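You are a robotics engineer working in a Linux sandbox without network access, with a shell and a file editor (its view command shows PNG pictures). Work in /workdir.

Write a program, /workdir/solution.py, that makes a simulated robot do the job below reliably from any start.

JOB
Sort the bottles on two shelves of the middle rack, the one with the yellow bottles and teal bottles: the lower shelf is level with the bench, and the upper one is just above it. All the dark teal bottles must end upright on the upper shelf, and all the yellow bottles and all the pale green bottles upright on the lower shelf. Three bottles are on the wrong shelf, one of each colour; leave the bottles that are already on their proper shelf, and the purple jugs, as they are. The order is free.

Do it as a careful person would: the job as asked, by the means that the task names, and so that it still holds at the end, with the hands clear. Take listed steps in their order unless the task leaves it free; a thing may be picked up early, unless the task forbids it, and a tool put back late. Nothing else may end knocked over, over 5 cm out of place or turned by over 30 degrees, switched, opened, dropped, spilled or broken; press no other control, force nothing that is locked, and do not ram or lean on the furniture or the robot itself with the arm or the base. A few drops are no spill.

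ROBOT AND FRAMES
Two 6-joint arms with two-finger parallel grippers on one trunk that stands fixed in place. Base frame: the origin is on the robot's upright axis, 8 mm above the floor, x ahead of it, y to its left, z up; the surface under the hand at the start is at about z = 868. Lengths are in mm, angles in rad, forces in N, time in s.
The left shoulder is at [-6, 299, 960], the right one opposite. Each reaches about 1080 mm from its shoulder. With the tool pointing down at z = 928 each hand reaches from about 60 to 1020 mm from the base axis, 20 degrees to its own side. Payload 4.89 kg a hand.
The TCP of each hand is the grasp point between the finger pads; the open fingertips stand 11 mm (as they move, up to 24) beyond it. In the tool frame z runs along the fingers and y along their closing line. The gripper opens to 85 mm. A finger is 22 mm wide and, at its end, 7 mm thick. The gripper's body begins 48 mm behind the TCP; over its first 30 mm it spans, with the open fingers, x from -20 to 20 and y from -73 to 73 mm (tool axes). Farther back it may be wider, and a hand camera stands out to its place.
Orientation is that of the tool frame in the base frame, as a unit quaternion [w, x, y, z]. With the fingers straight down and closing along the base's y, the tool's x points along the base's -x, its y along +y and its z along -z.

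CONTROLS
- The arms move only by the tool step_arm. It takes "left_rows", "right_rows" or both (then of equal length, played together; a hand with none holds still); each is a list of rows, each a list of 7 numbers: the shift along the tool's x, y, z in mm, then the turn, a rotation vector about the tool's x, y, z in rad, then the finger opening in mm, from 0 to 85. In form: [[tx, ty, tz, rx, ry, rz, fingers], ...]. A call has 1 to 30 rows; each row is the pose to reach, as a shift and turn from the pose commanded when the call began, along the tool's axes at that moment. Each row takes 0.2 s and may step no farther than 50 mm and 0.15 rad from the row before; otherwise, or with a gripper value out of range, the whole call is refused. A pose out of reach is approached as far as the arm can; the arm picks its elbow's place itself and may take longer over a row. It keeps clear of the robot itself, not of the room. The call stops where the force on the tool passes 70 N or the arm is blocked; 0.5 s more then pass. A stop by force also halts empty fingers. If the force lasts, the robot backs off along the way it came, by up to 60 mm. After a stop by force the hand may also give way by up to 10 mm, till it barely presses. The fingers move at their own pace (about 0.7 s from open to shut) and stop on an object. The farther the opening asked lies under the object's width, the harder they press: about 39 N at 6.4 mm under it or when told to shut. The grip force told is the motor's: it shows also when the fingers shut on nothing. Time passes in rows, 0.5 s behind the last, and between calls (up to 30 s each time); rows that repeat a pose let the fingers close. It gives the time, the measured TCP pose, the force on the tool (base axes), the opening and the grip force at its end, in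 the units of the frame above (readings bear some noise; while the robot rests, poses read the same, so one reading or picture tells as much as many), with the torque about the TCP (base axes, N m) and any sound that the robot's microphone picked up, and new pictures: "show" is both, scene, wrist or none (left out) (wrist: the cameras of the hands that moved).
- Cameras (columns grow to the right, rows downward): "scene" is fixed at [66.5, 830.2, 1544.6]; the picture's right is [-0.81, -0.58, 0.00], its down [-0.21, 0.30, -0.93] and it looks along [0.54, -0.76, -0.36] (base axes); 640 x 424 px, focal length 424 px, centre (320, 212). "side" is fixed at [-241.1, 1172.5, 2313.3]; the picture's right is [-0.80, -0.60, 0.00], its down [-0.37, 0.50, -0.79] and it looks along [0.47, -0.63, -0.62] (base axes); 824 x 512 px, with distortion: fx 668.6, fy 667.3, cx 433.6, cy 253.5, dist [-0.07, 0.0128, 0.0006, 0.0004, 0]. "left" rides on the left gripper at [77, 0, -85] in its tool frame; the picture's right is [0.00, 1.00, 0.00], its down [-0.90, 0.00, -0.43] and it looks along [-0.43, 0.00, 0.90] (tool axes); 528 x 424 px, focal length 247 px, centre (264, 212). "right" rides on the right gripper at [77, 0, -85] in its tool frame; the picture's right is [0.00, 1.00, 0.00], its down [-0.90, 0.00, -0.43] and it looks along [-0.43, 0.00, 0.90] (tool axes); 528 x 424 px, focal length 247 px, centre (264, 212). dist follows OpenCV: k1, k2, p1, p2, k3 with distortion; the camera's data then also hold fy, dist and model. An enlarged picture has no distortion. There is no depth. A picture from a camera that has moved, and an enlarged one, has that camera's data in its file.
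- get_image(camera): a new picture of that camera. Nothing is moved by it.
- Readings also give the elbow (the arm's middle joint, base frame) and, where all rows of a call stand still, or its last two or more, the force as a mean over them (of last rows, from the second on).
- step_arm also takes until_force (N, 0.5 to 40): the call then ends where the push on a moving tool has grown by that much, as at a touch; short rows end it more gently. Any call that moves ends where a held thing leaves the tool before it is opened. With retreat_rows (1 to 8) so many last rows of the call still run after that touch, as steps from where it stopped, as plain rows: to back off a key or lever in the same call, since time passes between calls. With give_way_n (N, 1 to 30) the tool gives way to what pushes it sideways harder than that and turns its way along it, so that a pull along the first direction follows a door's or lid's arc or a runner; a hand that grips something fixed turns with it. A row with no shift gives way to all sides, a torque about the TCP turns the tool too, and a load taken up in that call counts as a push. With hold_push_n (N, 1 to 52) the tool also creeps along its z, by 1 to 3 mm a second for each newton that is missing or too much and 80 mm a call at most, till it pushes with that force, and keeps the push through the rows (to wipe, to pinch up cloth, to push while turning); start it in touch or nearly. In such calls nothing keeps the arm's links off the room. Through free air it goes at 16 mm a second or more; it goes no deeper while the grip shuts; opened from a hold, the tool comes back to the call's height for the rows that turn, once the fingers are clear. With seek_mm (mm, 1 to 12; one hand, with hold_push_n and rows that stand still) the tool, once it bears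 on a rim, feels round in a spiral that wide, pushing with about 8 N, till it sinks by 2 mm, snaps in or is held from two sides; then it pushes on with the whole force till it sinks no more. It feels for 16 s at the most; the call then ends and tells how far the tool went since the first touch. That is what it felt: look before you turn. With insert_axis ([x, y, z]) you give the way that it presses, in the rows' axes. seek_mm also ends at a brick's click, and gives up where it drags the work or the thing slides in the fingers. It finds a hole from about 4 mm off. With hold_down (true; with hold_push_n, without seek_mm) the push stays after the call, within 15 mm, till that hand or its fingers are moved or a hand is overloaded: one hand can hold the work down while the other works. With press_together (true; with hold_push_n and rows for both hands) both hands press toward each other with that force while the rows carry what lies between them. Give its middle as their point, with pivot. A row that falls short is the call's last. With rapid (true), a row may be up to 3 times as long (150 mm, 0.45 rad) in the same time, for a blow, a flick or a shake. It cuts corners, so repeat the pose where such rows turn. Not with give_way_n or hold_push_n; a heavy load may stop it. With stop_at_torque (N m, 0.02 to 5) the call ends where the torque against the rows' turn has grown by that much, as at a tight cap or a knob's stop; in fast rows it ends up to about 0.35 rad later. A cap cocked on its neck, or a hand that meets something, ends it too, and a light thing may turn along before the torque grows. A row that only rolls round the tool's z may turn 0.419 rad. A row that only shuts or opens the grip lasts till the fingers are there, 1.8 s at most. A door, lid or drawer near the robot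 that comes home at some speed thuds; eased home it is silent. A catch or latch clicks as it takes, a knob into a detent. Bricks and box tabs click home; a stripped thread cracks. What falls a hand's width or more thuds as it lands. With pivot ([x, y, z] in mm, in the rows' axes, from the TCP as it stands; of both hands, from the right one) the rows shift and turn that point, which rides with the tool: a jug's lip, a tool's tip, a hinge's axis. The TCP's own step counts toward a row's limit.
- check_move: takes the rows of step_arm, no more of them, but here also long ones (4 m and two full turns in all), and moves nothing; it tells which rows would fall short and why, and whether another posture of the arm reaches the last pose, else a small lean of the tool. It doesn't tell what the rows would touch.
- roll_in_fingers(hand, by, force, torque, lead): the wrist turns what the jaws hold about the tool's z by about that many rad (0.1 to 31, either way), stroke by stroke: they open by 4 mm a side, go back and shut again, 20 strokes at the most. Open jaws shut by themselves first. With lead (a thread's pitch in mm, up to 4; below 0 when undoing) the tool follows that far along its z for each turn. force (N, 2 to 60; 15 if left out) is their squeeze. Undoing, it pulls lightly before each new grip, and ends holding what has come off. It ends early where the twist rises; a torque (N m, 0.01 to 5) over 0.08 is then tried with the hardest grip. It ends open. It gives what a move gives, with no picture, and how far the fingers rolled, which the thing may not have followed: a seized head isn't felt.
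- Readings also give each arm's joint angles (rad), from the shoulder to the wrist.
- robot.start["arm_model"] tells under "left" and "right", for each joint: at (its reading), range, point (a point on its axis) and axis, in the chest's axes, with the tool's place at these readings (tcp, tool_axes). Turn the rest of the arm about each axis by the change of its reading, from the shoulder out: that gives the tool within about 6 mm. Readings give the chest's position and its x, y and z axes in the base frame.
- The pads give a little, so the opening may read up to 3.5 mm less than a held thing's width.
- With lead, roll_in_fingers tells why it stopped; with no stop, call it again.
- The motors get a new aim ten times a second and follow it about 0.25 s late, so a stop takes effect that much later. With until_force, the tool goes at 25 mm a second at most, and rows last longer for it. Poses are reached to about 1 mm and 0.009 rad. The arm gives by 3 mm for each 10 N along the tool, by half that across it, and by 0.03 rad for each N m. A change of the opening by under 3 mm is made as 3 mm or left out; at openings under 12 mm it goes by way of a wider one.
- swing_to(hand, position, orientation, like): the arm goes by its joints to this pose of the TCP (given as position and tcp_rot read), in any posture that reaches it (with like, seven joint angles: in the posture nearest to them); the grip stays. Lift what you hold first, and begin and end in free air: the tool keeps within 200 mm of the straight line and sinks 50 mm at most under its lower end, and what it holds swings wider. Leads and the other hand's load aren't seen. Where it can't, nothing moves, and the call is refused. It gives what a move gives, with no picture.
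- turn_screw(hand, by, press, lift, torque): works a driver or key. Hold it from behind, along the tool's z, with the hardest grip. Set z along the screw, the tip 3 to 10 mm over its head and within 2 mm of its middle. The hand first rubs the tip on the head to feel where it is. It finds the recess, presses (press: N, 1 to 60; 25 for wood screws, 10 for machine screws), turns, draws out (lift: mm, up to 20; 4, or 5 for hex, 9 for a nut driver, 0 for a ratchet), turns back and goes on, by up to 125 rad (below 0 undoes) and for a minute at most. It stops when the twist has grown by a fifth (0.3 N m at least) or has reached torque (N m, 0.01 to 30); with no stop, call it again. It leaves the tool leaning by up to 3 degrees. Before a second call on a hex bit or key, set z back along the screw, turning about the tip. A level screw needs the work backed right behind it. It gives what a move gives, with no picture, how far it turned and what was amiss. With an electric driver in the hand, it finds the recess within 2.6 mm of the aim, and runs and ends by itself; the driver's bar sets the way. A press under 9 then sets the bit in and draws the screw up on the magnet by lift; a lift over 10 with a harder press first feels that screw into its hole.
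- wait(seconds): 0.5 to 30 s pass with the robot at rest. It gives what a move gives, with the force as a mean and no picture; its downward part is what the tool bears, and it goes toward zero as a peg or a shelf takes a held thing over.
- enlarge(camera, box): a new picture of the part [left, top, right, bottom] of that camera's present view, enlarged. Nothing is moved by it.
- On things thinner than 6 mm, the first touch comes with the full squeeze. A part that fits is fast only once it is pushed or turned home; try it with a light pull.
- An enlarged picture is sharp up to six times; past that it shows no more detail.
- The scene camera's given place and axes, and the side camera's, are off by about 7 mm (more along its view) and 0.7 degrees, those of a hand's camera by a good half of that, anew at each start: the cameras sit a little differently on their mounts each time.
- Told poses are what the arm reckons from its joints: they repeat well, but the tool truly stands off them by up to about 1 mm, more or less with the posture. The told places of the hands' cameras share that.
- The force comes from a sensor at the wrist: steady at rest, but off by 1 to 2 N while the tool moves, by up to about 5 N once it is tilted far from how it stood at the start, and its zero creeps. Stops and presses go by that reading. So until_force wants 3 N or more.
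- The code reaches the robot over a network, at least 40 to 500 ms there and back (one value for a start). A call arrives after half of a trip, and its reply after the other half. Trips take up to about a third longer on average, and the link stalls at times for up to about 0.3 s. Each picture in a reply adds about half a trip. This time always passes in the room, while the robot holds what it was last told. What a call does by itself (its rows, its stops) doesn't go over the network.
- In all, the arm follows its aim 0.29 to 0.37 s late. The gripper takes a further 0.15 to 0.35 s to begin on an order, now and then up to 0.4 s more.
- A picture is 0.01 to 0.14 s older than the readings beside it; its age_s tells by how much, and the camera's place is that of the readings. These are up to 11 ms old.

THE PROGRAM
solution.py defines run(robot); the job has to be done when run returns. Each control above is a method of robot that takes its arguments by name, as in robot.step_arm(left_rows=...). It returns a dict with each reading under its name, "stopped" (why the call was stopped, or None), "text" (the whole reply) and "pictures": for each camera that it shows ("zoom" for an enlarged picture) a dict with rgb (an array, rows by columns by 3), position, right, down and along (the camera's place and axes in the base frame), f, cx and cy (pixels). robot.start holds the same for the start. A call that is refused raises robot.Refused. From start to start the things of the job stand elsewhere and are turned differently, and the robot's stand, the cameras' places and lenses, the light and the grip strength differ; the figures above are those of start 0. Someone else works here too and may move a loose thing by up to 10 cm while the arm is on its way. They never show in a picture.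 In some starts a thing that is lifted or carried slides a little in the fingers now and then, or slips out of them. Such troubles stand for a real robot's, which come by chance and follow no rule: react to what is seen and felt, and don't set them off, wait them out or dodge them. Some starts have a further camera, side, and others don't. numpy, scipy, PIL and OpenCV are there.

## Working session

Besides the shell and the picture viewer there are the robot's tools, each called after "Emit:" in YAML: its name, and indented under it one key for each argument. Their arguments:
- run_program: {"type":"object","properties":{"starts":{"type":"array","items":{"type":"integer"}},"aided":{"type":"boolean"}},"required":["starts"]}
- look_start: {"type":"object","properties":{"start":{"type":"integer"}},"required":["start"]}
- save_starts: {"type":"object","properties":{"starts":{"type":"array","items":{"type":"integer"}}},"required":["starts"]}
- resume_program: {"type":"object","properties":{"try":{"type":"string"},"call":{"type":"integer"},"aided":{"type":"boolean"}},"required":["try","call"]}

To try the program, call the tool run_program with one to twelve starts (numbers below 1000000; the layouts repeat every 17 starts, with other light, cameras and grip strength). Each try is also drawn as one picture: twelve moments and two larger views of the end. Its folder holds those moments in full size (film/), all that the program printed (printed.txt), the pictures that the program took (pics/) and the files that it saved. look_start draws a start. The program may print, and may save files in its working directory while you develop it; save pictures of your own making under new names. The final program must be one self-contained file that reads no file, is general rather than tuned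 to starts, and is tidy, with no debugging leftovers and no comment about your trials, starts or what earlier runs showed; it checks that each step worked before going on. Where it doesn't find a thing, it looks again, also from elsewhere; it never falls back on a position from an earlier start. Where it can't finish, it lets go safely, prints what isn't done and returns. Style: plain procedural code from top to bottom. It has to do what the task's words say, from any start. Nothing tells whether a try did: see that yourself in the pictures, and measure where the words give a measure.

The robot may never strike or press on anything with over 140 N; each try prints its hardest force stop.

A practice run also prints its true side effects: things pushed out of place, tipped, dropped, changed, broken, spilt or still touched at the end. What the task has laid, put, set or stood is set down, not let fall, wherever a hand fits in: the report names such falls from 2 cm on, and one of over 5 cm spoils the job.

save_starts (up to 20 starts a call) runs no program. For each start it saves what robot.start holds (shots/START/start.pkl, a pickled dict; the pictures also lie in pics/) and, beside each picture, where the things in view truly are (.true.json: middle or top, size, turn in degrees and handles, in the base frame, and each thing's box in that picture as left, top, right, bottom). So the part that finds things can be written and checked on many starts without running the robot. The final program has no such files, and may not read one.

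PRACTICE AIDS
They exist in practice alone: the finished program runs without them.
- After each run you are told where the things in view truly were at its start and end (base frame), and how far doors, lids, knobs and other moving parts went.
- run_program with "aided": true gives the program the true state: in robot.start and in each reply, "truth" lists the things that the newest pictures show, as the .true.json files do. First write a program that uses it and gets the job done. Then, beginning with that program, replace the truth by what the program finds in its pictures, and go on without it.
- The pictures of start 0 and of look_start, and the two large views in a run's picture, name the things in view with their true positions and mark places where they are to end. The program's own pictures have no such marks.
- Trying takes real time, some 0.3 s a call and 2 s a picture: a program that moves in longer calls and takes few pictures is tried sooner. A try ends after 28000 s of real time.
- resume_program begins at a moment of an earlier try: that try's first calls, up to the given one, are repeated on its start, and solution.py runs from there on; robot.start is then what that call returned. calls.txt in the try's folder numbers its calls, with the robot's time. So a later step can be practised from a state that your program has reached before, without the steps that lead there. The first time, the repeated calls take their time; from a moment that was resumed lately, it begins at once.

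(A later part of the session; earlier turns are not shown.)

View /tmp/m0.png

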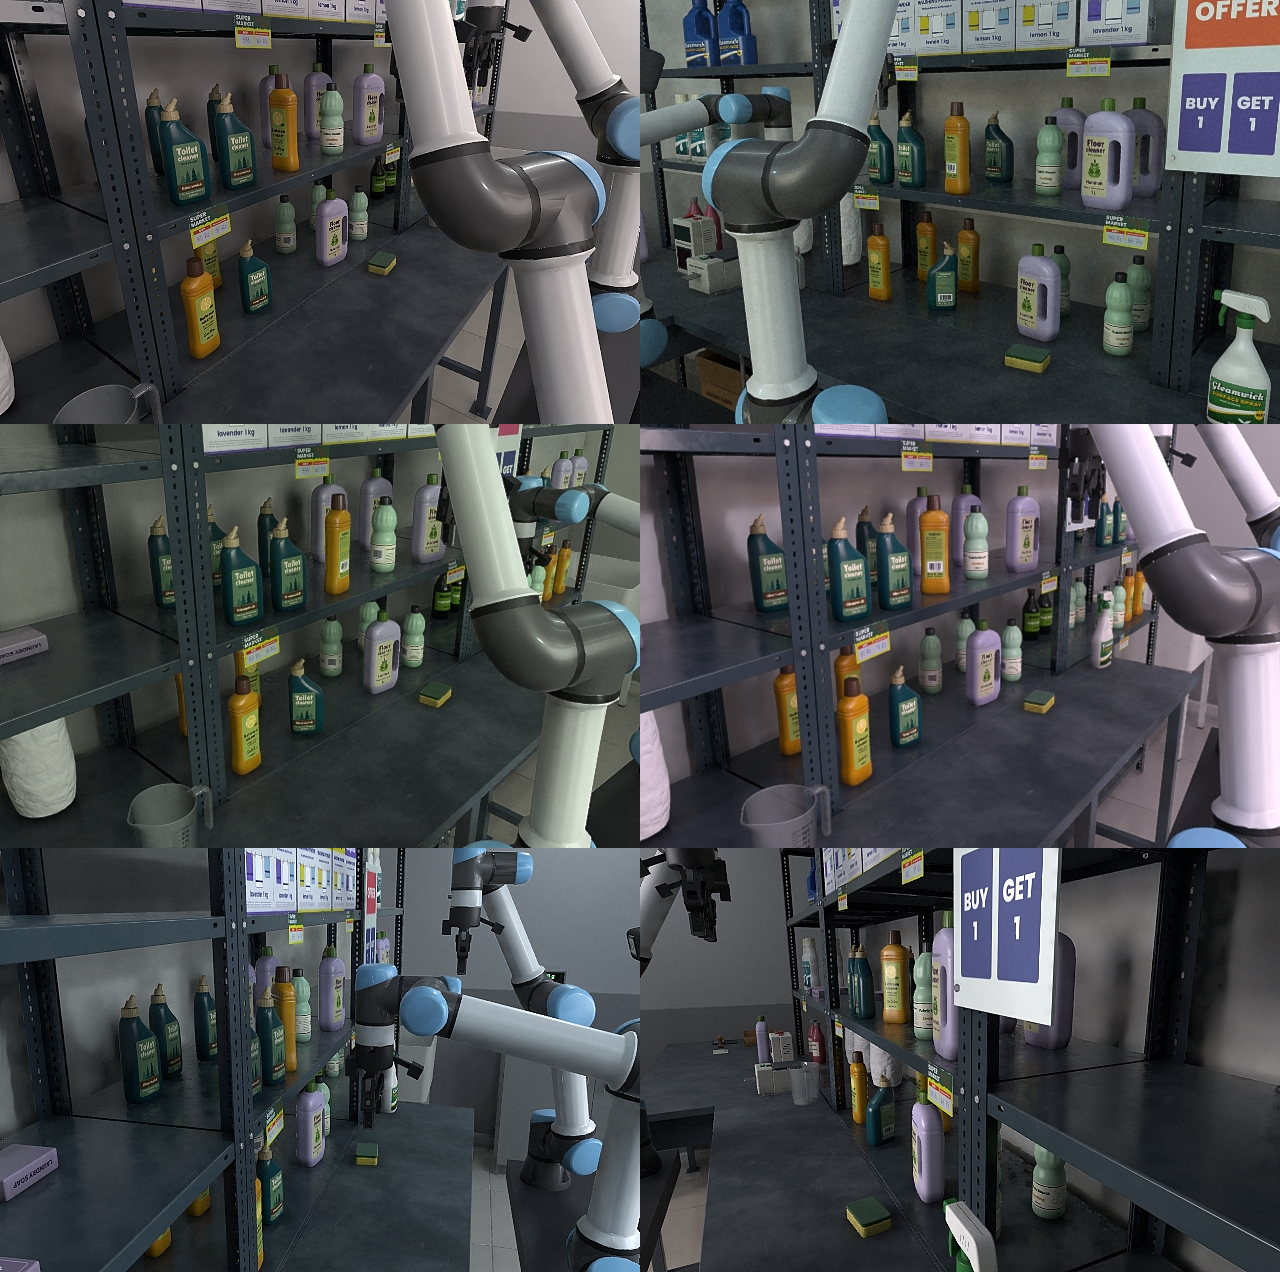

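View /tmp/m1.png

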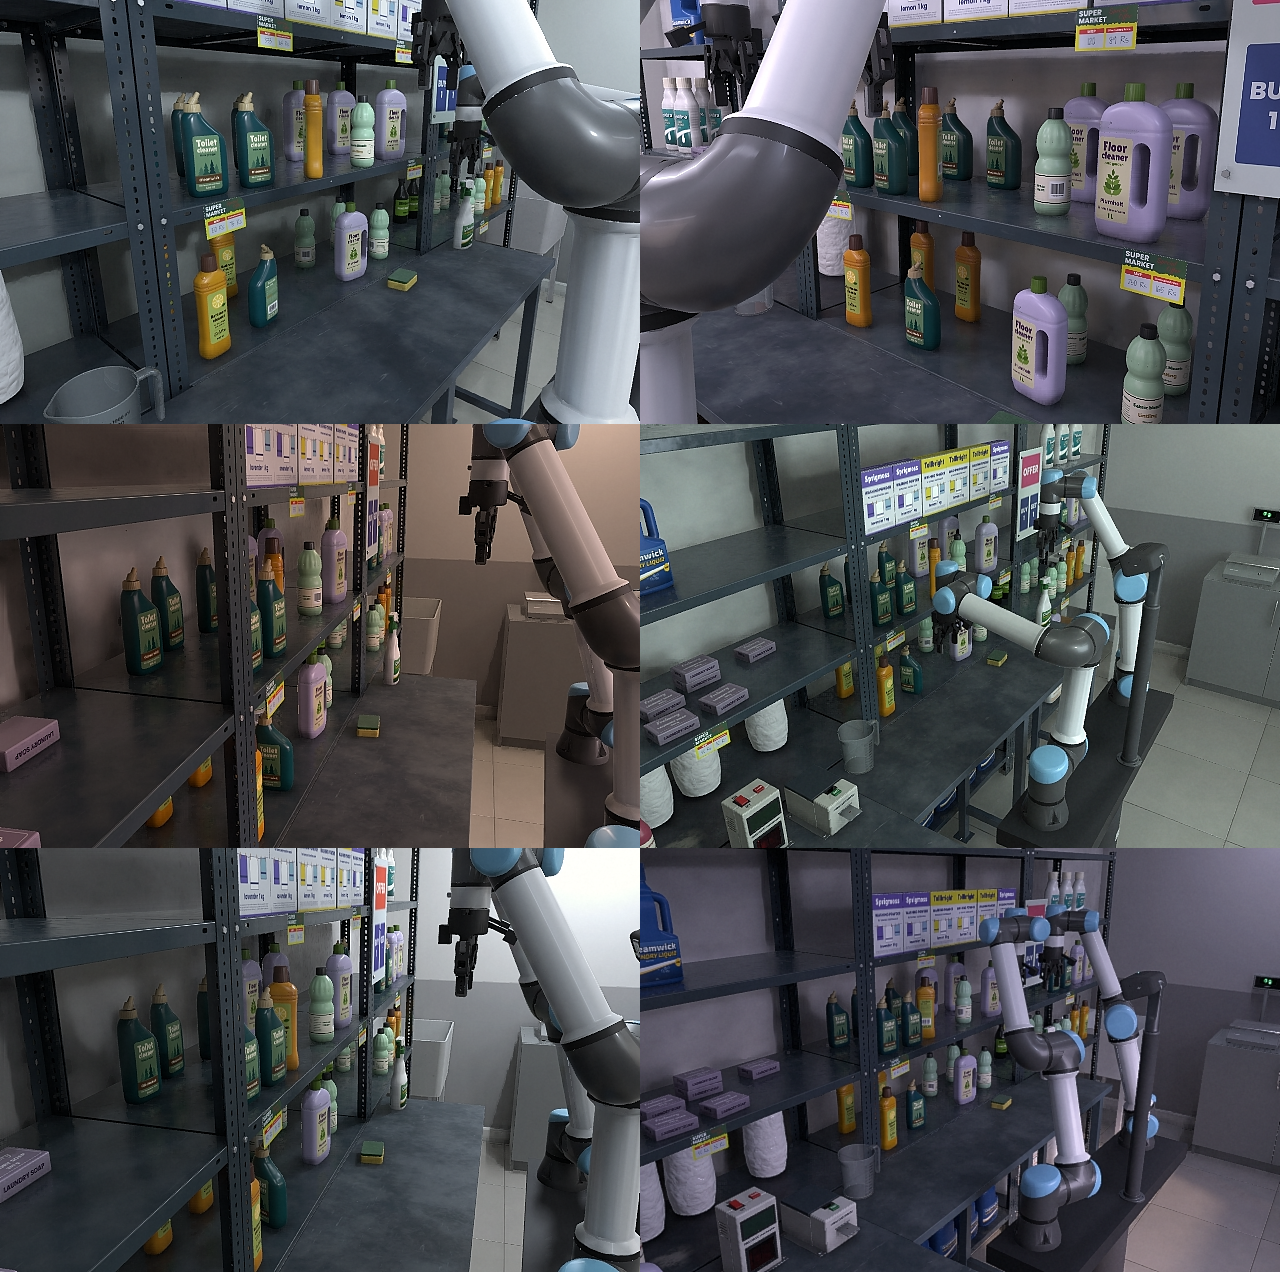

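View /tmp/m2.png

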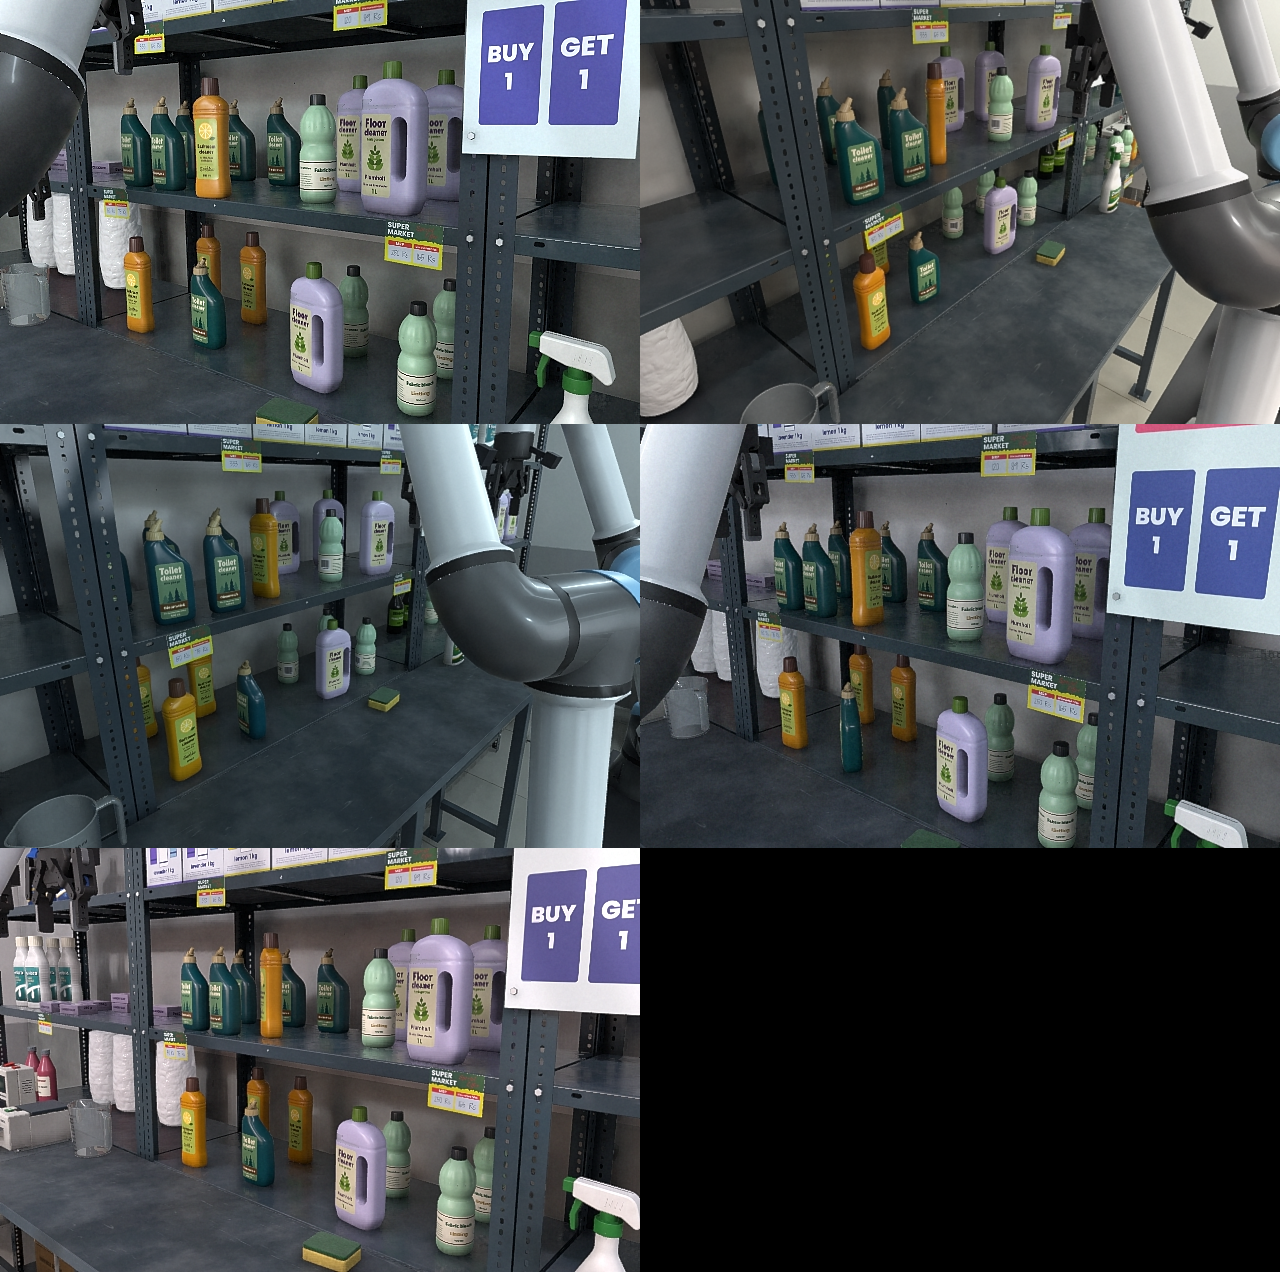

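```bash
cd /workdir; cat > truth.py <<'E'
import json,glob,pickle,sys,numpy as np,collections
allt=collections.defaultdict(list)
for s in range(17):
    seen={}
    for f in glob.glob(f'shots/{s}/pics/*.true.json'):
        for t in json.load(open(f))['things']:
            if 'size' not in t: print('   ?',t); continue
            seen[(t['name'],tuple(t.get('centre',t.get('top'))))]=t
    d=pickle.load(open(f'shots/{s}/start.pkl','rb'))
    sh=[t for t in seen.values() if 'third' in t['name'] and 'centre' in t['name']][0]
    print('==',s,d['left_position'],d['right_position'],d['pictures']['left']['f'],sh['top'],sh['yaw'],sh['size'])
    a=np.radians(sh['yaw']+90);R=np.array([[np.cos(a),np.sin(a),0],[-np.sin(a),np.cos(a),0],[0,0,1]])
    for k in sorted(seen):
        t=seen[k]
        p=R@(np.array(k[1])-sh['top'])+[183.5,0,0]
        allt[k[0]].append((int(round(p[2],-1)),int(p[1]),int(p[0]),int((t['yaw']-sh['yaw']+180)%360-180),s,t['size']))
for k in allt:
    print(k,allt[k][0][-1])
    if 'cap' in k or 'shelf' in k: continue
    print('   ',[x[:-1] for x in sorted(allt[k])])
E
python3 truth.py
```

```text
== 0 [375.5, 97.5, 1465.5] [345.8, -175.7, 1466.1] 247.4 [894.0, -79.0, 868.0] -92.0 [973.0, 367.0]
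== 1 [512.7, 282.8, 1229.3] [296.5, -249.9, 1489.8] 247.4 [897.0, -225.0, 868.0] -91.0 [973.0, 367.0]
   ? {'name': 'spray bottle trigger', 'centre': [686.0, -571.0, 1108.0], 'handles': [[686.0, -564.0, 1103.0]], 'moves': 'turns', 'axis': [-0.99, -0.12, 0.0], 'pivot': [687.0, -575.0, 1131.0], 'now': -0.0, 'shut_open': [0.0, 20.0], 'box': [541, 219, 544, 227]}
   ? {'name': 'sponge', 'centre': [635.0, -151.0, 899.0], 'corners': [[676.0, -186.0, 886.0], [652.0, -99.0, 886.0], [594.0, -115.0, 900.0], [618.0, -202.0, 912.0]], 'top_z': 914.0, 'box': [475, 289, 499, 308]}
   ? {'name': 'spray bottle trigger', 'centre': [686.0, -571.0, 1108.0], 'handles': [[686.0, -564.0, 1103.0]], 'moves': 'turns', 'axis': [-0.99, -0.12, 0.0], 'pivot': [687.0, -575.0, 1131.0], 'now': -0.0, 'shut_open': [0.0, 20.0]}
   ? {'name': 'sponge', 'centre': [635.0, -151.0, 899.0], 'corners': [[676.0, -186.0, 886.0], [652.0, -99.0, 886.0], [594.0, -115.0, 900.0], [618.0, -202.0, 912.0]], 'top_z': 914.0, 'box': [419, 257, 452, 284]}
   ? {'name': 'spray bottle trigger', 'centre': [686.0, -571.0, 1108.0], 'handles': [[686.0, -564.0, 1103.0]], 'moves': 'turns', 'axis': [-0.99, -0.12, 0.0], 'pivot': [687.0, -575.0, 1131.0], 'now': -0.0, 'shut_open': [0.0, 20.0], 'box': [0, 309, 39, 345]}
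   ? {'name': 'sponge', 'centre': [635.0, -151.0, 899.0], 'corners': [[676.0, -186.0, 886.0], [652.0, -99.0, 886.0], [594.0, -115.0, 900.0], [618.0, -202.0, 912.0]], 'top_z': 914.0, 'box': [305, 190, 364, 237]}
   ? {'name': 'spray bottle trigger', 'centre': [686.0, -571.0, 1108.0], 'handles': [[686.0, -564.0, 1103.0]], 'moves': 'turns', 'axis': [-0.99, -0.12, 0.0], 'pivot': [687.0, -575.0, 1131.0], 'now': -0.0, 'shut_open': [0.0, 20.0]}
   ? {'name': 'sponge', 'centre': [635.0, -151.0, 899.0], 'corners': [[676.0, -186.0, 886.0], [652.0, -99.0, 886.0], [594.0, -115.0, 900.0], [618.0, -202.0, 912.0]], 'top_z': 914.0, 'box': [127, 218, 167, 246]}
== 2 [328.5, 206.0, 1480.7] [512.9, -282.1, 1229.3] 247.4 [879.0, 106.0, 883.0] -83.0 [973.0, 367.0]
== 3 [360.4, 143.2, 1465.0] [329.5, -205.9, 1464.6] 247.4 [904.0, -88.0, 868.0] -95.0 [973.0, 367.0]
== 4 [512.7, 281.8, 1229.2] [354.3, -157.2, 1480.4] 247.4 [882.0, -52.0, 882.0] -92.0 [973.0, 367.0]
== 5 [356.9, 151.2, 1468.1] [361.7, -140.5, 1467.7] 247.4 [881.0, -14.0, 870.0] -88.0 [973.0, 367.0]
   ? {'name': 'spray bottle trigger', 'centre': [663.0, -588.0, 1096.0], 'handles': [[663.0, -581.0, 1091.0]], 'moves': 'turns', 'axis': [-1.0, -0.07, 0.0], 'pivot': [663.0, -592.0, 1119.0], 'now': -0.0, 'shut_open': [0.0, 20.0], 'box': [510, 255, 515, 270]}
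   ? {'name': 'sponge', 'centre': [632.0, -166.0, 887.0], 'corners': [[670.0, -203.0, 874.0], [651.0, -116.0, 874.0], [593.0, -129.0, 888.0], [612.0, -216.0, 900.0]], 'top_z': 902.0, 'box': [471, 358, 497, 382]}
   ? {'name': 'spray bottle trigger', 'centre': [663.0, -588.0, 1096.0], 'handles': [[663.0, -581.0, 1091.0]], 'moves': 'turns', 'axis': [-1.0, -0.07, 0.0], 'pivot': [663.0, -592.0, 1119.0], 'now': -0.0, 'shut_open': [0.0, 20.0], 'box': [460, 187, 466, 199]}
   ? {'name': 'sponge', 'centre': [632.0, -166.0, 887.0], 'corners': [[670.0, -203.0, 874.0], [651.0, -116.0, 874.0], [593.0, -129.0, 888.0], [612.0, -216.0, 900.0]], 'top_z': 902.0, 'box': [387, 268, 417, 291]}
   ? {'name': 'spray bottle trigger', 'centre': [663.0, -588.0, 1096.0], 'handles': [[663.0, -581.0, 1091.0]], 'moves': 'turns', 'axis': [-1.0, -0.07, 0.0], 'pivot': [663.0, -592.0, 1119.0], 'now': -0.0, 'shut_open': [0.0, 20.0], 'box': [0, 292, 26, 322]}
   ? {'name': 'sponge', 'centre': [632.0, -166.0, 887.0], 'corners': [[670.0, -203.0, 874.0], [651.0, -116.0, 874.0], [593.0, -129.0, 888.0], [612.0, -216.0, 900.0]], 'top_z': 902.0, 'box': [297, 189, 353, 234]}
   ? {'name': 'spray bottle trigger', 'centre': [663.0, -588.0, 1096.0], 'handles': [[663.0, -581.0, 1091.0]], 'moves': 'turns', 'axis': [-1.0, -0.07, 0.0], 'pivot': [663.0, -592.0, 1119.0], 'now': -0.0, 'shut_open': [0.0, 20.0]}
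   ? {'name': 'sponge', 'centre': [632.0, -166.0, 887.0], 'corners': [[670.0, -203.0, 874.0], [651.0, -116.0, 874.0], [593.0, -129.0, 888.0], [612.0, -216.0, 900.0]], 'top_z': 902.0, 'box': [126, 215, 166, 243]}
== 6 [336.3, 194.5, 1468.5] [512.9, -282.0, 1229.9] 247.4 [888.0, 78.0, 871.0] -86.0 [973.0, 367.0]
== 7 [353.0, 158.7, 1466.0] [342.5, -182.2, 1465.5] 247.4 [884.0, -26.0, 868.0] -89.0 [973.0, 367.0]
== 8 [348.4, 170.9, 1474.6] [367.9, -122.2, 1474.4] 247.4 [936.0, 62.0, 877.0] -85.0 [973.0, 367.0]
== 9 [512.9, 281.8, 1229.6] [353.4, -159.9, 1470.1] 247.4 [909.0, -93.0, 873.0] -92.0 [973.0, 367.0]
== 10 [328.7, 207.5, 1479.2] [362.0, -140.7, 1480.1] 247.4 [875.0, 29.0, 882.0] -87.0 [973.0, 367.0]
== 11 [362.3, 138.9, 1480.1] [361.4, -140.5, 1480.1] 247.4 [893.0, -6.0, 883.0] -88.0 [973.0, 367.0]
== 12 [512.4, 281.9, 1229.5] [325.3, -211.1, 1479.4] 247.4 [900.0, -98.0, 882.0] -96.0 [973.0, 367.0]
== 13 [340.7, 185.8, 1470.5] [368.2, -123.0, 1470.5] 247.4 [879.0, 11.0, 873.0] -87.0 [973.0, 367.0]
== 14 [352.2, 162.6, 1472.8] [369.6, -118.2, 1472.7] 247.4 [945.0, 96.0, 875.0] -84.0 [973.0, 367.0]
== 15 [344.0, 180.3, 1479.2] [357.1, -151.7, 1479.5] 247.4 [890.0, 24.0, 882.0] -85.0 [973.0, 367.0]
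== 16 [368.9, 119.4, 1470.6] [331.6, -202.1, 1470.9] 247.4 [1001.0, -180.0, 873.0] -93.0 [973.0, 367.0]
bathroom cleaner bottle [75.0, 46.0, 226.0]
    [(110, 384, 47, 4, 4), (110, 384, 47, 4, 12), (110, 384, 48, 4, 1), (110, 386, 51, 4, 9), (490, 46, 51, 33, 9), (490, 55, 13, 14, 12), (490, 62, 26, 167, 1), (490, 62, 72, 132, 3), (490, 65, 56, -88, 0), (490, 66, 24, -128, 6), (490, 67, 48, -170, 2), (490, 82, 53, 96, 15), (490, 94, 79, -84, 14), (490, 95, 93, 40, 5), (490, 96, 100, -132, 13), (490, 109, 86, 28, 8), (490, 117, 54, -59, 7), (490, 119, 88, -31, 16), (490, 128, 65, 138, 11), (490, 129, 51, 41, 4), (490, 134, 59, -80, 10)]
bathroom cleaner cap [37.0, 37.0, 35.0]
bleach bottle [70.0, 70.0, 201.0]
    [(100, -376, 100, 40, 2), (470, -164, 83, 70, 2), (470, -164, 85, 70, 12), (470, -163, 82, 70, 14), (470, -163, 83, 70, 13), (470, -163, 84, 70, 11), (470, -162, 83, 70, 9), (470, -162, 83, 70, 15), (470, -162, 99, -43, 3), (470, -159, 29, -78, 6), (470, -156, 76, 118, 8), (470, -156, 138, 36, 16), (470, -155, 118, -166, 7), (470, -155, 140, 9, 1), (480, -163, 83, 70, 5), (480, -162, 107, -143, 4), (480, -159, 52, 157, 10), (480, -159, 66, -52, 0)]
bleach cap [31.0, 31.0, 20.0]
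centre rack fourth shelf [973.0, 367.0]
centre rack third shelf [973.0, 367.0]
lemon washing powder box [150.0, 55.0, 200.0]
    [(840, -204, 25, 1, 5), (840, -204, 26, 1, 10), (840, -203, 25, 0, 13), (840, -51, 28, 0, 4), (840, -50, 27, 0, 5), (840, -49, 28, 0, 10), (840, -48, 27, 0, 13), (840, 102, 24, 0, 11), (840, 102, 25, 0, 0), (840, 103, 26, -1, 5), (840, 103, 26, -1, 7)]
price card [100.0, 63.0, 1.0]
    [(340, -419, -9, 0, 2), (340, -419, -7, 0, 6), (340, 372, -11, 0, 12), (340, 373, -10, 0, 4), (340, 373, -9, 0, 1), (340, 375, -6, 0, 9), (710, -317, -7, 0, 6), (710, -317, -7, 0, 8), (710, -317, -6, 0, 4), (710, -317, -6, 0, 11), (710, -317, -6, 0, 12), (710, -316, -9, 0, 7), (710, -316, -8, 0, 5), (710, -316, -7, 0, 10), (710, -316, -6, 0, 0), (710, -315, -10, 0, 3), (710, -315, -10, 0, 13), (710, -315, -10, 0, 14), (710, -315, -9, 0, 15), (710, -314, -10, 0, 9), (710, 214, -10, 0, 12), (710, 215, -10, 0, 4), (710, 215, -10, 0, 8), (710, 215, -10, 0, 11), (710, 215, -9, 0, 0), (710, 216, -9, 0, 5), (710, 216, -9, 0, 6), (710, 216, -8, 0, 2), (710, 216, -8, 0, 7), (710, 216, -8, 0, 10), (710, 217, -8, 0, 9), (710, 217, -8, 0, 15), (710, 217, -6, 0, 14), (710, 218, -7, 0, 13), (710, 218, -6, 0, 3)]
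toilet cleaner bottle [94.0, 49.0, 187.0]
    [(90, 160, 79, 1, 16), (90, 162, 85, -143, 1), (90, 165, 76, -94, 14), (90, 165, 82, 1, 12), (90, 166, 63, -38, 2), (90, 167, 72, 7, 7), (90, 168, 72, -86, 8), (90, 174, 65, -35, 15), (90, 177, 60, -67, 5), (90, 183, 75, -6, 11), (90, 183, 76, -6, 0), (90, 183, 76, -6, 4), (90, 184, 78, -6, 13), (90, 184, 79, -6, 3), (90, 206, 73, -114, 10), (90, 207, 68, -76, 9), (90, 215, 67, -169, 6), (470, 238, 44, -3, 11), (470, 238, 44, -3, 12), (470, 238, 45, -3, 1), (470, 239, 45, -3, 0), (470, 239, 45, -3, 4), (470, 239, 45, -3, 5), (470, 239, 45, -3, 7), (470, 239, 45, -3, 10), (470, 239, 45, -3, 15), (470, 240, 47, -3, 9), (470, 240, 47, -3, 13), (470, 369, 52, -4, 12), (470, 369, 53, -4, 4), (470, 369, 54, -4, 1), (470, 370, 56, -4, 9)]
toilet cleaner cap [36.0, 34.0, 40.0]
measuring jug [173.0, 120.0, 145.0]
    [(70, 674, -88, 0, 1)]
floor cleaner cap [33.0, 33.0, 28.0]
floor cleaner jug [117.0, 58.0, 243.0]
    [(500, -348, 52, -8, 2), (500, -347, 53, -8, 6)]
lavender washing powder box [150.0, 55.0, 200.0]
    [(840, 255, 26, 1, 11), (840, 256, 27, 1, 5), (840, 256, 27, 1, 7), (840, 257, 28, 1, 15), (840, 257, 29, 0, 13)]
```

```bash
mkdir -p /workdir/dev; cd /workdir; cat > dev/base0.py <<'E'
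import numpy as np, pickle
from scipy.spatial.transform import Rotation as Rot

def rot_of(r, hand):
    w,x,y,z = r[hand+'_tcp_rot']
    return Rot.from_quat([x,y,z,w]).as_matrix()
def quat(R):
    x,y,z,w = Rot.from_matrix(R).as_quat()
    return [float(w),float(x),float(y),float(z)]
def level(yaw=0., pitch=0.):
    return Rot.from_euler('ZY',[yaw,pitch]).as_matrix() @ np.array([[0,0,1.],[0,-1,0],[1,0,0]])
S={}
def move(robot, hand, p, R, grip=85, step=45, turn=0.13, **kw):
    for _ in range(4):
        r=S['r']; p0=np.array(r[hand+'_position']); R0=rot_of(r,hand)
        d=R0.T@(np.array(p)-p0); w=Rot.from_matrix(R0.T@R).as_rotvec()
        n=int(max(1,np.ceil(np.linalg.norm(d)/step),np.ceil(np.linalg.norm(w)/turn)))
        rows=[[*map(float,d*k/n),*map(float,w*k/n),grip] for k in range(1,min(n,30)+1)]
        S['r']=robot.step_arm(**{hand+'_rows':rows},**kw)
        if n<=30 or S['r']['stopped']: break
    r=S['r']
    e=np.array(r[hand+'_position'])-p
    if r['stopped'] or np.linalg.norm(e)>3: print('MOVE',hand,p,e.round(1),r['stopped'])
    return r
E
cat dev/base0.py > solution.py; cat >> solution.py <<'E'
def run(robot):
    S['r']=robot.start
    shots=[]
    down=np.diag([-1.,1,-1])
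    for hand,s in (('left',1),('right',-1)):
        move(robot,hand,[380,s*300,1400],down)
    for hand,s in (('left',1),('right',-1)):
        try:
            S['r']=robot.swing_to(hand=hand,position=[450,s*230,1380],orientation=quat(level()),like=[0.3,-0.5,0,1.8,-0.3,-1.57,0])
            print(S['r']['text'])
        except robot.Refused as e:
            print('refused',e); return
    for z in (1380,1050):
      for hand,s in (('left',1),('right',-1)):
        r=move(robot,hand,[450,s*160,z],level(),show='wrist')
        print(r['text'])
        shots.append((r['pictures'][hand],r.get('truth')))
        r=robot.enlarge(camera=hand,box=[132,20,396,232])
        print(r['text'],r.keys(),{k:(v.shape if k=='rgb' else v) for k,v in r['pictures']['zoom'].items()})
        r=robot.enlarge(camera=hand,box=[0,0,528,424])
        print(r['text'],r.keys(),{k:(v.shape if k=='rgb' else v) for k,v in r['pictures']['zoom'].items()})
    print(r.get('truth'))
    pickle.dump(shots,open('shots.pkl','wb'))
E
```

```text
(no output)
```

Emit:
run_program:
  starts: [0]
  aided: true

```text
start 0: the program ran to its end; ended at 4 s after 3 calls; force stops 0; side effects: none; picture: runs/002_start0/film.png
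truly, at the start (base frame, mm): bathroom cleaner bottle middle [769.0, -9.0, 1355.0], turned 180.0 degrees; centre rack third shelf top [894.0, -79.0, 868.0], turned -92.0 degrees; toilet cleaner bottle middle [793.0, 108.0, 962.0], turned -98.0 degrees; centre rack fourth shelf top [894.0, -79.0, 1242.0], turned -92.0 degrees; bleach bottle middle [772.0, -234.0, 1343.0], turned -144.0 degrees; price card middle [709.0, 143.0, 1575.0], turned -92.0 degrees; toilet cleaner cap middle [766.0, 185.0, 1436.0], turned -95.0 degrees; bathroom cleaner cap middle [769.0, -9.0, 1468.0], turned 180.0 degrees; toilet cleaner bottle middle [764.0, 165.0, 1336.0], turned -95.0 degrees; price card middle [693.0, -389.0, 1576.0], turned -92.0 degrees; bleach cap middle [772.0, -234.0, 1438.0], turned -144.0 degrees; lemon washing powder box middle [740.0, 29.0, 1706.0], turned -92.0 degrees
truly, at the end (base frame, mm): bathroom cleaner bottle middle [769.0, -9.0, 1355.0], turned 180.0 degrees; centre rack third shelf top [894.0, -79.0, 868.0], turned -92.0 degrees; toilet cleaner bottle middle [793.0, 108.0, 962.0], turned -98.0 degrees; centre rack fourth shelf top [894.0, -79.0, 1242.0], turned -92.0 degrees; bleach bottle middle [772.0, -234.0, 1343.0], turned -144.0 degrees; price card middle [693.0, -389.0, 1576.0], turned -92.0 degrees; price card middle [713.0, 301.0, 1206.0], turned -92.0 degrees; floor cleaner jug middle [752.0, -423.0, 1364.0], turned -100.0 degrees; bleach cap middle [772.0, -234.0, 1438.0], turned -144.0 degrees; toilet cleaner cap middle [779.0, 315.0, 1436.0], turned -96.0 degrees; floor cleaner cap middle [753.0, -417.0, 1481.0], turned -100.0 degrees; price card middle [709.0, 143.0, 1575.0], turned -92.0 degrees; toilet cleaner cap middle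 [766.0, 185.0, 1436.0], turned -95.0 degrees; toilet cleaner bottle middle [777.0, 295.0, 1336.0], turned -96.0 degrees; price card middle [690.0, -492.0, 1207.0], turned -92.0 degrees; toilet cleaner bottle middle [764.0, 165.0, 1336.0], turned -95.0 degrees
refused it found no way there; nothing moved
```

```bash
cd /workdir; cat >> dev/base0.py <<'E'
def fk(model, q):
    R=np.eye(3); t=np.zeros(3)
    for a,p,at,v in zip(model['axis'],model['point'],model['at'],q):
        Rj=Rot.from_rotvec(np.array(a)*(v-at)).as_matrix()
        t=t+R@(np.array(p)-Rj@p); R=R@Rj
    return R@model['tcp']+t+S['r']['chest position'], R@np.array(model['tool_axes']).T
E
cat dev/base0.py > solution.py; cat >> solution.py <<'E'
def run(robot):
    S['r']=robot.start
    shots=[]
    down=np.diag([-1.,1,-1])
    for hand,s in (('left',1),('right',-1)):
        r=move(robot,hand,[380,s*300,1400],down)
    print(r['text'])
    for hand,s in (('left',1),('right',-1)):
        q0=np.array(S['r'][hand+'_joint angles']); q1=np.array([0.0,-0.45,0,1.7,-0.32,-1.57,0])
        for k in (1/3,2/3,1):
          q=q0+(q1-q0)*k
          p,R=fk(robot.start['arm_model'][hand],q)
          try:
            S['r']=robot.swing_to(hand=hand,position=p.tolist(),orientation=quat(R),like=q.tolist())
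            print(p,S['r']['t'],S['r'][hand+'_joint angles'],S['r'][hand+'_position'])
          except robot.Refused as e:
            print('refused',e); return
    for z in (1380,1050):
      for hand,s in (('left',1),('right',-1)):
        r=move(robot,hand,[450,s*160,z],level(),show='wrist')
        print(r['text'])
        shots.append((r['pictures'][hand],r.get('truth')))
        r=robot.enlarge(camera=hand,box=[132,20,396,232])
        print(r['text'],r.keys(),{k:(v.shape if k=='rgb' else v) for k,v in r['pictures']['zoom'].items()})
        r=robot.enlarge(camera=hand,box=[0,0,528,424])
        print(r['text'],r.keys(),{k:(v.shape if k=='rgb' else v) for k,v in r['pictures']['zoom'].items()})
    print(r.get('truth'))
    pickle.dump(shots,open('shots.pkl','wb'))
E
```

```text
(no output)
```

Emit:
run_program:
  starts: [0]
  aided: true

```text
start 0: the program ran to its end; ended at 29 s after 20 calls; force stops 0; side effects: none; picture: runs/003_start0/film.png
truly, at the start (base frame, mm): bathroom cleaner bottle middle [769.0, -9.0, 1355.0], turned 180.0 degrees; centre rack third shelf top [894.0, -79.0, 868.0], turned -92.0 degrees; toilet cleaner bottle middle [793.0, 108.0, 962.0], turned -98.0 degrees; centre rack fourth shelf top [894.0, -79.0, 1242.0], turned -92.0 degrees; bleach bottle middle [772.0, -234.0, 1343.0], turned -144.0 degrees; price card middle [709.0, 143.0, 1575.0], turned -92.0 degrees; toilet cleaner cap middle [766.0, 185.0, 1436.0], turned -95.0 degrees; bathroom cleaner cap middle [769.0, -9.0, 1468.0], turned 180.0 degrees; toilet cleaner bottle middle [764.0, 165.0, 1336.0], turned -95.0 degrees; price card middle [693.0, -389.0, 1576.0], turned -92.0 degrees; bleach cap middle [772.0, -234.0, 1438.0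], turned -144.0 degrees; lemon washing powder box middle [740.0, 29.0, 1706.0], turned -92.0 degrees
truly, at the end (base frame, mm): bathroom cleaner bottle middle [769.0, -9.0, 1355.0], turned 180.0 degrees; centre rack third shelf top [894.0, -79.0, 868.0], turned -92.0 degrees; toilet cleaner bottle middle [793.0, 108.0, 962.0], turned -98.0 degrees; centre rack fourth shelf top [894.0, -79.0, 1242.0], turned -92.0 degrees; bleach bottle middle [772.0, -234.0, 1343.0], turned -144.0 degrees; sponge middle [614.0, -295.0, 885.0]; price card middle [713.0, 301.0, 1206.0], turned -92.0 degrees; floor cleaner cap middle [778.0, -237.0, 1107.0], turned -100.0 degrees; floor cleaner jug middle [777.0, -242.0, 990.0], turned -100.0 degrees; toilet cleaner cap middle [796.0, 129.0, 1062.0], turned -98.0 degrees; bathroom cleaner cap middle [772.0, 310.0, 1094.0], turned -88.0 degrees; bathroom cleaner bottle middle [772.0, 310.0, 981.0], turned -88.0 degrees; toilet cleaner bottle middle [764.0, 165.0, 1336.0], turned -95.0 degrees; price card middle [690.0, -492.0, 1207.0], turned -92.0 degrees; toilet cleaner bottle middle [777.0, 295.0, 1336.0], turned -96.0 degrees
 own', 'truth', 'pictures']) {'position': array([ 366.4, -160. , 1126.7]), 'right': array([-1.9e-03, -1.0e+00, -9.0e-04]), 'down': array([-0.4267,  0.0016, -0.9044]), 'along': array([ 0.9044, -0.0013, -0.4267]), 'f': 247.4, 'cx': 264.0, 'cy': 212.0, 'age_s': 0.103, 'rgb': (424, 528, 3)}
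[{'name': 'bathroom cleaner bottle', 'centre': [769.0, -9.0, 1355.0], 'size': [75.0, 46.0, 226.0], 'yaw': 180.0, 'tilt': 0, 'foot_top_z': [1242.0, 1468.0]}, {'name': 'centre rack third shelf', 'top': [894.0, -79.0, 868.0], 'size': [973.0, 367.0], 'yaw': -92.0}, {'name': 'toilet cleaner bottle', 'centre': [793.0, 108.0, 962.0], 'size': [94.0, 49.0, 187.0], 'yaw': -98.0, 'tilt': 0, 'foot_top_z': [868.0, 1055.0]}, {'name': 'centre rack fourth shelf', 'top': [894.0, -79.0, 1242.0], 'size': [973.0, 367.0], 'yaw': -92.0}, {'name': 'bleach bottle', 'centre': [772.0, -234.0, 1343.0], 'size': [70.0, 70.0, 201.0], 'yaw': -144.0, 'tilt': 0, 'foot_top_z': [1242.0, 1443.0]}, {'name': 'sponge', 'centre': [614.0, -295.0, 885.0], 'corners': [[649.0, -336.0, 871.0], [639.0, -247.0, 871.0], [579.0, -254.0, 885.0], [589.0, -343.0, 897.0]], 'top_z': 900.0}, {'name': 'price card', 'centre': [713.0, 301.0, 1206.0], 'size': [100.0, 70.0, 1.0], 'yaw': -92.0, 'tilt': 90, 'foot_top_z': [1169.0, 1243.0]}, {'name': 'floor cleaner cap', 'centre': [778.0, -237.0, 1107.0], 'size': [33.0, 33.0, 28.0], 'yaw': -100.0, 'tilt': 0, 'foot_top_z': [1093.0, 1121.0]}, {'name': 'floor cleaner jug', 'centre': [777.0, -242.0, 990.0], 'size': [117.0, 58.0, 243.0], 'yaw': -100.0, 'tilt': 0, 'foot_top_z': [868.0, 1111.0]}, {'name': 'toilet cleaner cap', 'centre': [796.0, 129.0, 1062.0], 'size': [36.0, 34.0, 40.0], 'yaw': -98.0, 'tilt': 0, 'foot_top_z': [1042.0, 1082.0]}, {'name': 'bathroom cleaner cap', 'centre': [772.0, 310.0, 1094.0], 'size': [37.0, 37.0, 35.0], 'yaw': -88.0, 'tilt': 0, 'foot_top_z': [1076.0, 1111.0]}, {'name': 'bathroom cleaner bottle', 'centre': [772.0, 310.0, 981.0], 'size': [75.0, 46.0, 226.0], 'yaw': -88.0, 'tilt': 0, 'foot_top_z': [868.0, 1094.0]}, {'name': 'toilet cleaner bottle', 'centre':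 [764.0, 165.0, 1336.0], 'size': [94.0, 49.0, 187.0], 'yaw': -95.0, 'tilt': 0, 'foot_top_z': [1242.0, 1429.0]}, {'name': 'price card', 'centre': [690.0, -492.0, 1207.0], 'size': [100.0, 68.0, 1.0], 'yaw': -92.0, 'tilt': 90, 'foot_top_z': [1172.0, 1242.0]}, {'name': 'toilet cleaner bottle', 'centre': [777.0, 295.0, 1336.0], 'size': [94.0, 49.0, 187.0], 'yaw': -96.0, 'tilt': 0, 'foot_top_z': [1242.0, 1429.0]}]
```

```bash
cd /workdir; ls -R runs/003_start0; head -c 4500 runs/003_start0/printed.txt; cat runs/003_start0/calls.txt | cut -c1-200
```

```text
runs/003_start0:
calls.txt
film
film.png
pics
printed.txt
shots.pkl
solution.py

runs/003_start0/film:
00_0s.png
01_0s.png
02_6s.png
03_6s.png
04_13s.png
05_13s.png
06_19s.png
07_19s.png
08_24s.png
09_24s.png
10_29s.png
11_29s.png

runs/003_start0/pics:
000_left.json
000_left.png
000_right.json
000_right.png
000_scene.json
000_scene.png
000_side.json
000_side.png
011_left.json
011_left.png
013_zoom.json
013_zoom.png
014_zoom.json
014_zoom.png
015_right.json
015_right.png
016_zoom.json
016_zoom.png
017_zoom.json
017_zoom.png
018_left.json
018_left.png
020_zoom.json
020_zoom.png
021_zoom.json
021_zoom.png
022_right.json
022_right.png
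023_zoom.json
023_zoom.png
024_zoom.json
024_zoom.png
t: 3.7
left_position: [380.2, 299.7, 1400.1]
left_tcp_rot: [0.0, 0.001, 1.0, 0.0]
left_contact_force: [0.3, -0.3, -0.3]
left_wrist_torque: [0.04, 0.04, 0.01]
left_grip_width: 85.1
left_gripper_force: 0.0
left_joint angles: [-0.044, -0.178, 0.0, 1.011, 0.833, 1.571, -0.045]
left_elbow: [-15.1, 410.0, 1377.9]
right_position: [380.2, -299.7, 1399.9]
right_tcp_rot: [-0.001, 0.001, 1.0, 0.002]
right_contact_force: [0.1, -0.7, 0.5]
right_wrist_torque: [0.1, 0.03, 0.01]
right_grip_width: 85.1
right_gripper_force: 0.0
right_joint angles: [-0.047, -0.178, 0.0, 1.011, 0.831, 1.567, -0.045]
right_elbow: [-15.0, -409.9, 1377.9]
right joints allow a turn about the tool's z of: [2.967, -2.967]
chest position: [-0.1, -0.3, 960.0]
chest axes: [[1.0, 0.0, -0.0001], [0.0, 1.0, 0.0001], [0.0001, -0.0001, 1.0]]
[ 306.8929488    83.1939257  1435.76018912] 6.0 [-0.028, -0.269, 0.0, 1.241, 0.45, 0.524, -0.023] [307.0, 83.2, 1435.8]
[ 421.45842965   81.29493671 1505.70429926] 8.3 [-0.012, -0.361, 0.0, 1.475, 0.072, -0.525, -0.012] [421.0, 81.2, 1505.6]
[ 489.24669792  285.5563066  1366.43171526] 10.6 [-0.002, -0.452, 0.0, 1.702, -0.316, -1.566, -0.002] [489.4, 285.4, 1366.8]
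[ 307.37853195  -83.77106668 1435.71348861] 12.8 [-0.031, -0.265, 0.0, 1.237, 0.44, 0.525, -0.037] [307.6, -84.0, 1435.7]
[ 421.70688711  -81.96502572 1505.50156546] 15.1 [-0.016, -0.358, 0.0, 1.47, 0.065, -0.52, -0.016] [422.0, -81.6, 1505.6]
[ 489.12777709 -285.94273735 1366.36896543] 17.4 [-0.005, -0.452, 0.0, 1.702, -0.319, -1.56, 0.0] [489.1, -285.9, 1366.2]
t: 18.9
left_position: [449.1, 160.1, 1380.1]
left_tcp_rot: [0.0, 0.707, 0.0, 0.707]
left_contact_force: [-0.9, -0.4, 4.6]
left_wrist_torque: [-0.04, 0.69, 0.0]
left_grip_width: 85.1
left_gripper_force: 0.0
left_joint angles: [0.59, -0.26, 0.0, 1.548, -0.283, -2.161, -0.002]
left_elbow: [-35.0, 475.1, 1371.1]
right_position: [489.0, -286.1, 1366.2]
right_tcp_rot: [0.0, 0.707, 0.001, 0.707]
right_contact_force: [-3.9, 0.1, 1.4]
right_wrist_torque: [0.05, 0.18, 0.11]
right_grip_width: 85.1
right_gripper_force: 0.0
right_joint angles: [-0.002, -0.45, 0.0, 1.7, -0.321, -1.566, 0.0]
right_elbow: [-125.0, -413.0, 1342.9]
left joints allow a turn about the tool's z of: [2.967, -2.967]
chest position: [-0.1, -0.2, 960.0]
chest axes: [[1.0, 0.0, 0.0], [0.0, 1.0, 0.0], [0.0, 0.0, 1.0]]
2.00 times; it has an f, cx and cy of its own dict_keys(['stopped', 'text', '2.00 times; it has an f, cx and cy of its own', 'truth', 'pictures']) {'position': array([ 365.7,  158.7, 1456.4]), 'right': array([-0.0024, -1.    , -0.0023]), 'down': array([-0.4304,  0.0031, -0.9026]), 'along': array([ 0.9026, -0.0012, -0.4304]), 'f': 494.9, 'cx': 264.0, 'cy': 384.0, 'age_s': 0.121, 'rgb': (424, 528, 3)}
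1.00 times; it has an f, cx and cy of its own dict_keys(['stopped', 'text', '1.00 times; it has an f, cx and cy of its own', 'truth', 'pictures']) {'position': array([ 365.7,  158.7, 1456.4]), 'right': array([-0.0028, -1.    , -0.0023]), 'down': array([-0.4302,  0.0033, -0.9027]), 'along': array([ 0.9027, -0.0016, -0.4302]), 'f': 247.4, 'cx': 264.0, 'cy': 212.0, 'age_s': 0.1, 'rgb': (424, 528, 3)}
t: 21.2
left_position: [449.0, 159.9, 1380.0]
left_tcp_rot: [-0.001, 0.707, -0.001, 0.707]
left_contact_force: [-0.8, 0.6, 4.8]
left_wrist_torque: [-0.04, 0.7, -0.14]
left_grip_width: 85.1
left_gripper_force: 0.1
left_joint angles: [0.59, -0.26, 0.0, 1.548, -0.284, -2.159, -0.002]
left_elbow: [-35.0, 475.1, 1371.1]
right_position: [450.2, -160.0, 1380.3]
right_tcp_rot: [0.0, 0.707, 0.0, 0.707]
right_contact_force: [-3.8, -0.4, 0.8]
right_wrist_torque: [0.06, 0.07, 0.16]
right_grip_width: 85.1
right_gripper_force: 0.1
right_joint angles: [0.588, -0.258, 0.0, 1.545, -0.286, -2.159, 0.0]
right_elbow: [-34.1, -474.1, 1370.9]
right joints allow a turn about the tool's z of: [2.967, -2.967]
chest position: [-0.1, -0.1, 960.0]
chest axes: [[1.0, 0.0, 0.0], [0.0, 1.0, -0.0001], [0.0, 0.0001, 1.0]]
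2.00 times; it has an f, cx and cy of its own dict_keys(['stopped', 'text', '2.00 times; it has an f, cx and cy of its own', 'truth', 'pictures']) {'position': array([ 366.2, -160.4, 1457.2]), 'right': array([ 7.e-04, -1.e+00, -2.e-04]), 'down': array([-4.296e-01, -2.000e-04, -9.030e-01]), 'along': array([ 9.030e-01,  7.000e-04, -4.296e-01]), 'f': 494.9, 'cx': 264.0, 'cy': 384.0, 'age_s': 0.105, 'rgb': (424, 528, 3)}
1.00 times; it has an f, cx and cy of its own dict_keys(['stopped', 'text', '1.00 times; it has an f, cx and cy of its own', 'truth', 'pictures']) {'po1 2.0 s step_arm
2 3.7 s step_arm
3 6.0 s swing_to
4 8.3 s swing_to
5 10.6 s swing_to
6 12.8 s swing_to
7 15.1 s swing_to
8 17.4 s swing_to
9 18.9 s step_arm
10 19.2 s enlarge
11 19.5 s enlarge
12 21.2 s step_arm
13 21.5 s enlarge
14 21.8 s enlarge
15 24.4 s step_arm
16 24.7 s enlarge
17 25.1 s enlarge
18 27.7 s step_arm
19 28.0 s enlarge
20 28.4 s enlarge
```

View /workdir/runs/003_start0/film.png

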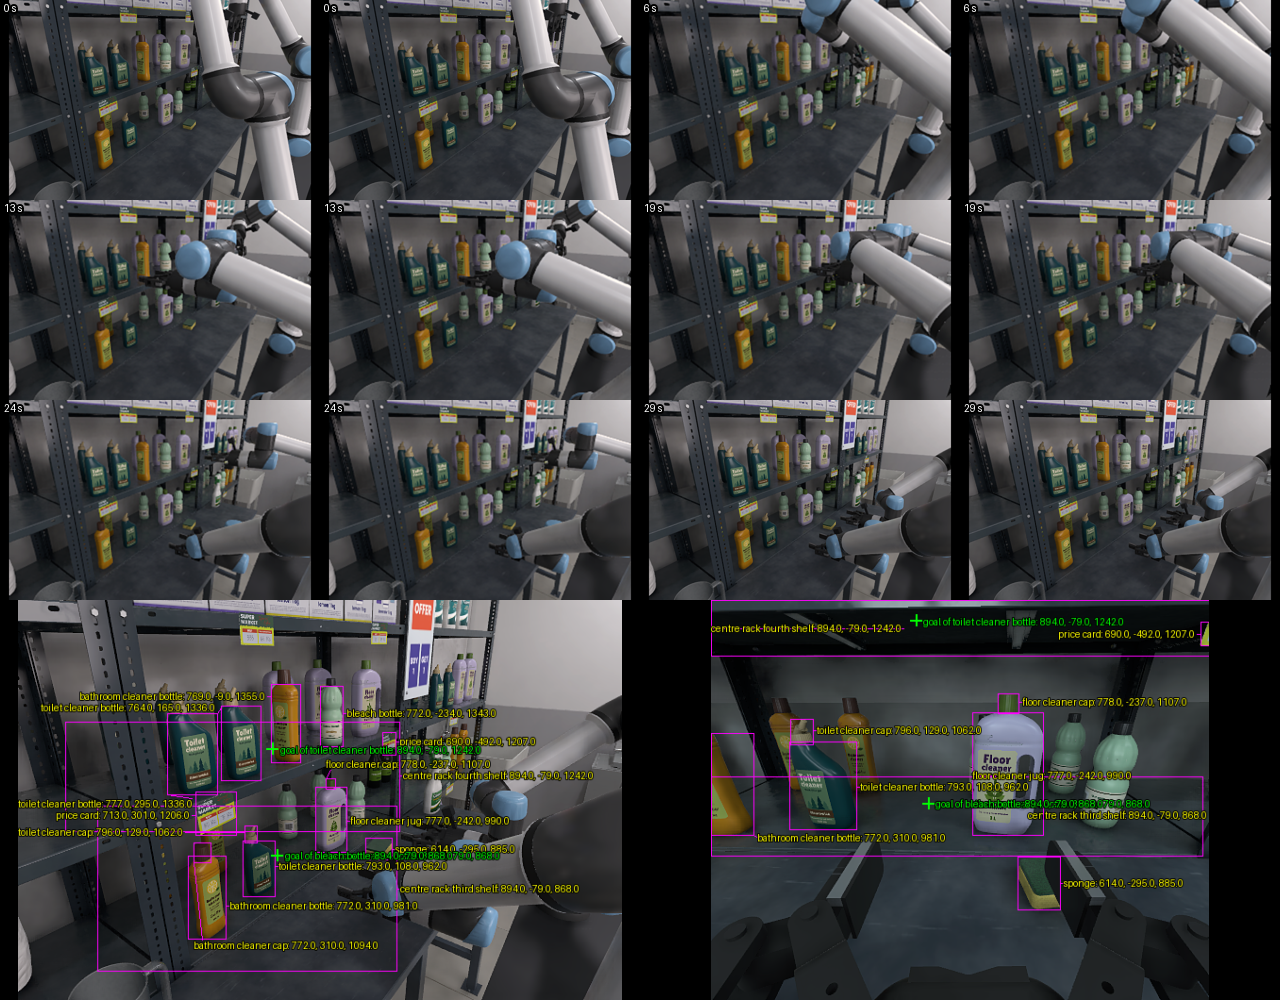

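```bash
cd /workdir; cat > dev/mont.py <<'E'
import sys
from PIL import Image
out=sys.argv[1]; n=int(sys.argv[2]); fs=sys.argv[3:]
ims=[Image.open(f).convert('RGB') for f in fs]
w=max(i.width for i in ims);h=max(i.height for i in ims)
W=Image.new('RGB',(w*n,h*((len(ims)+n-1)//n)))
for i,m in enumerate(ims): W.paste(m,(w*(i%n),h*(i//n)))
W.save(out)
E
cd runs/003_start0/pics; python3 /workdir/dev/mont.py /tmp/m.png 3 011_left.png 013_zoom.png 015_right.png 018_left.png 020_zoom.png 022_right.png
```

```text
(no output)
```

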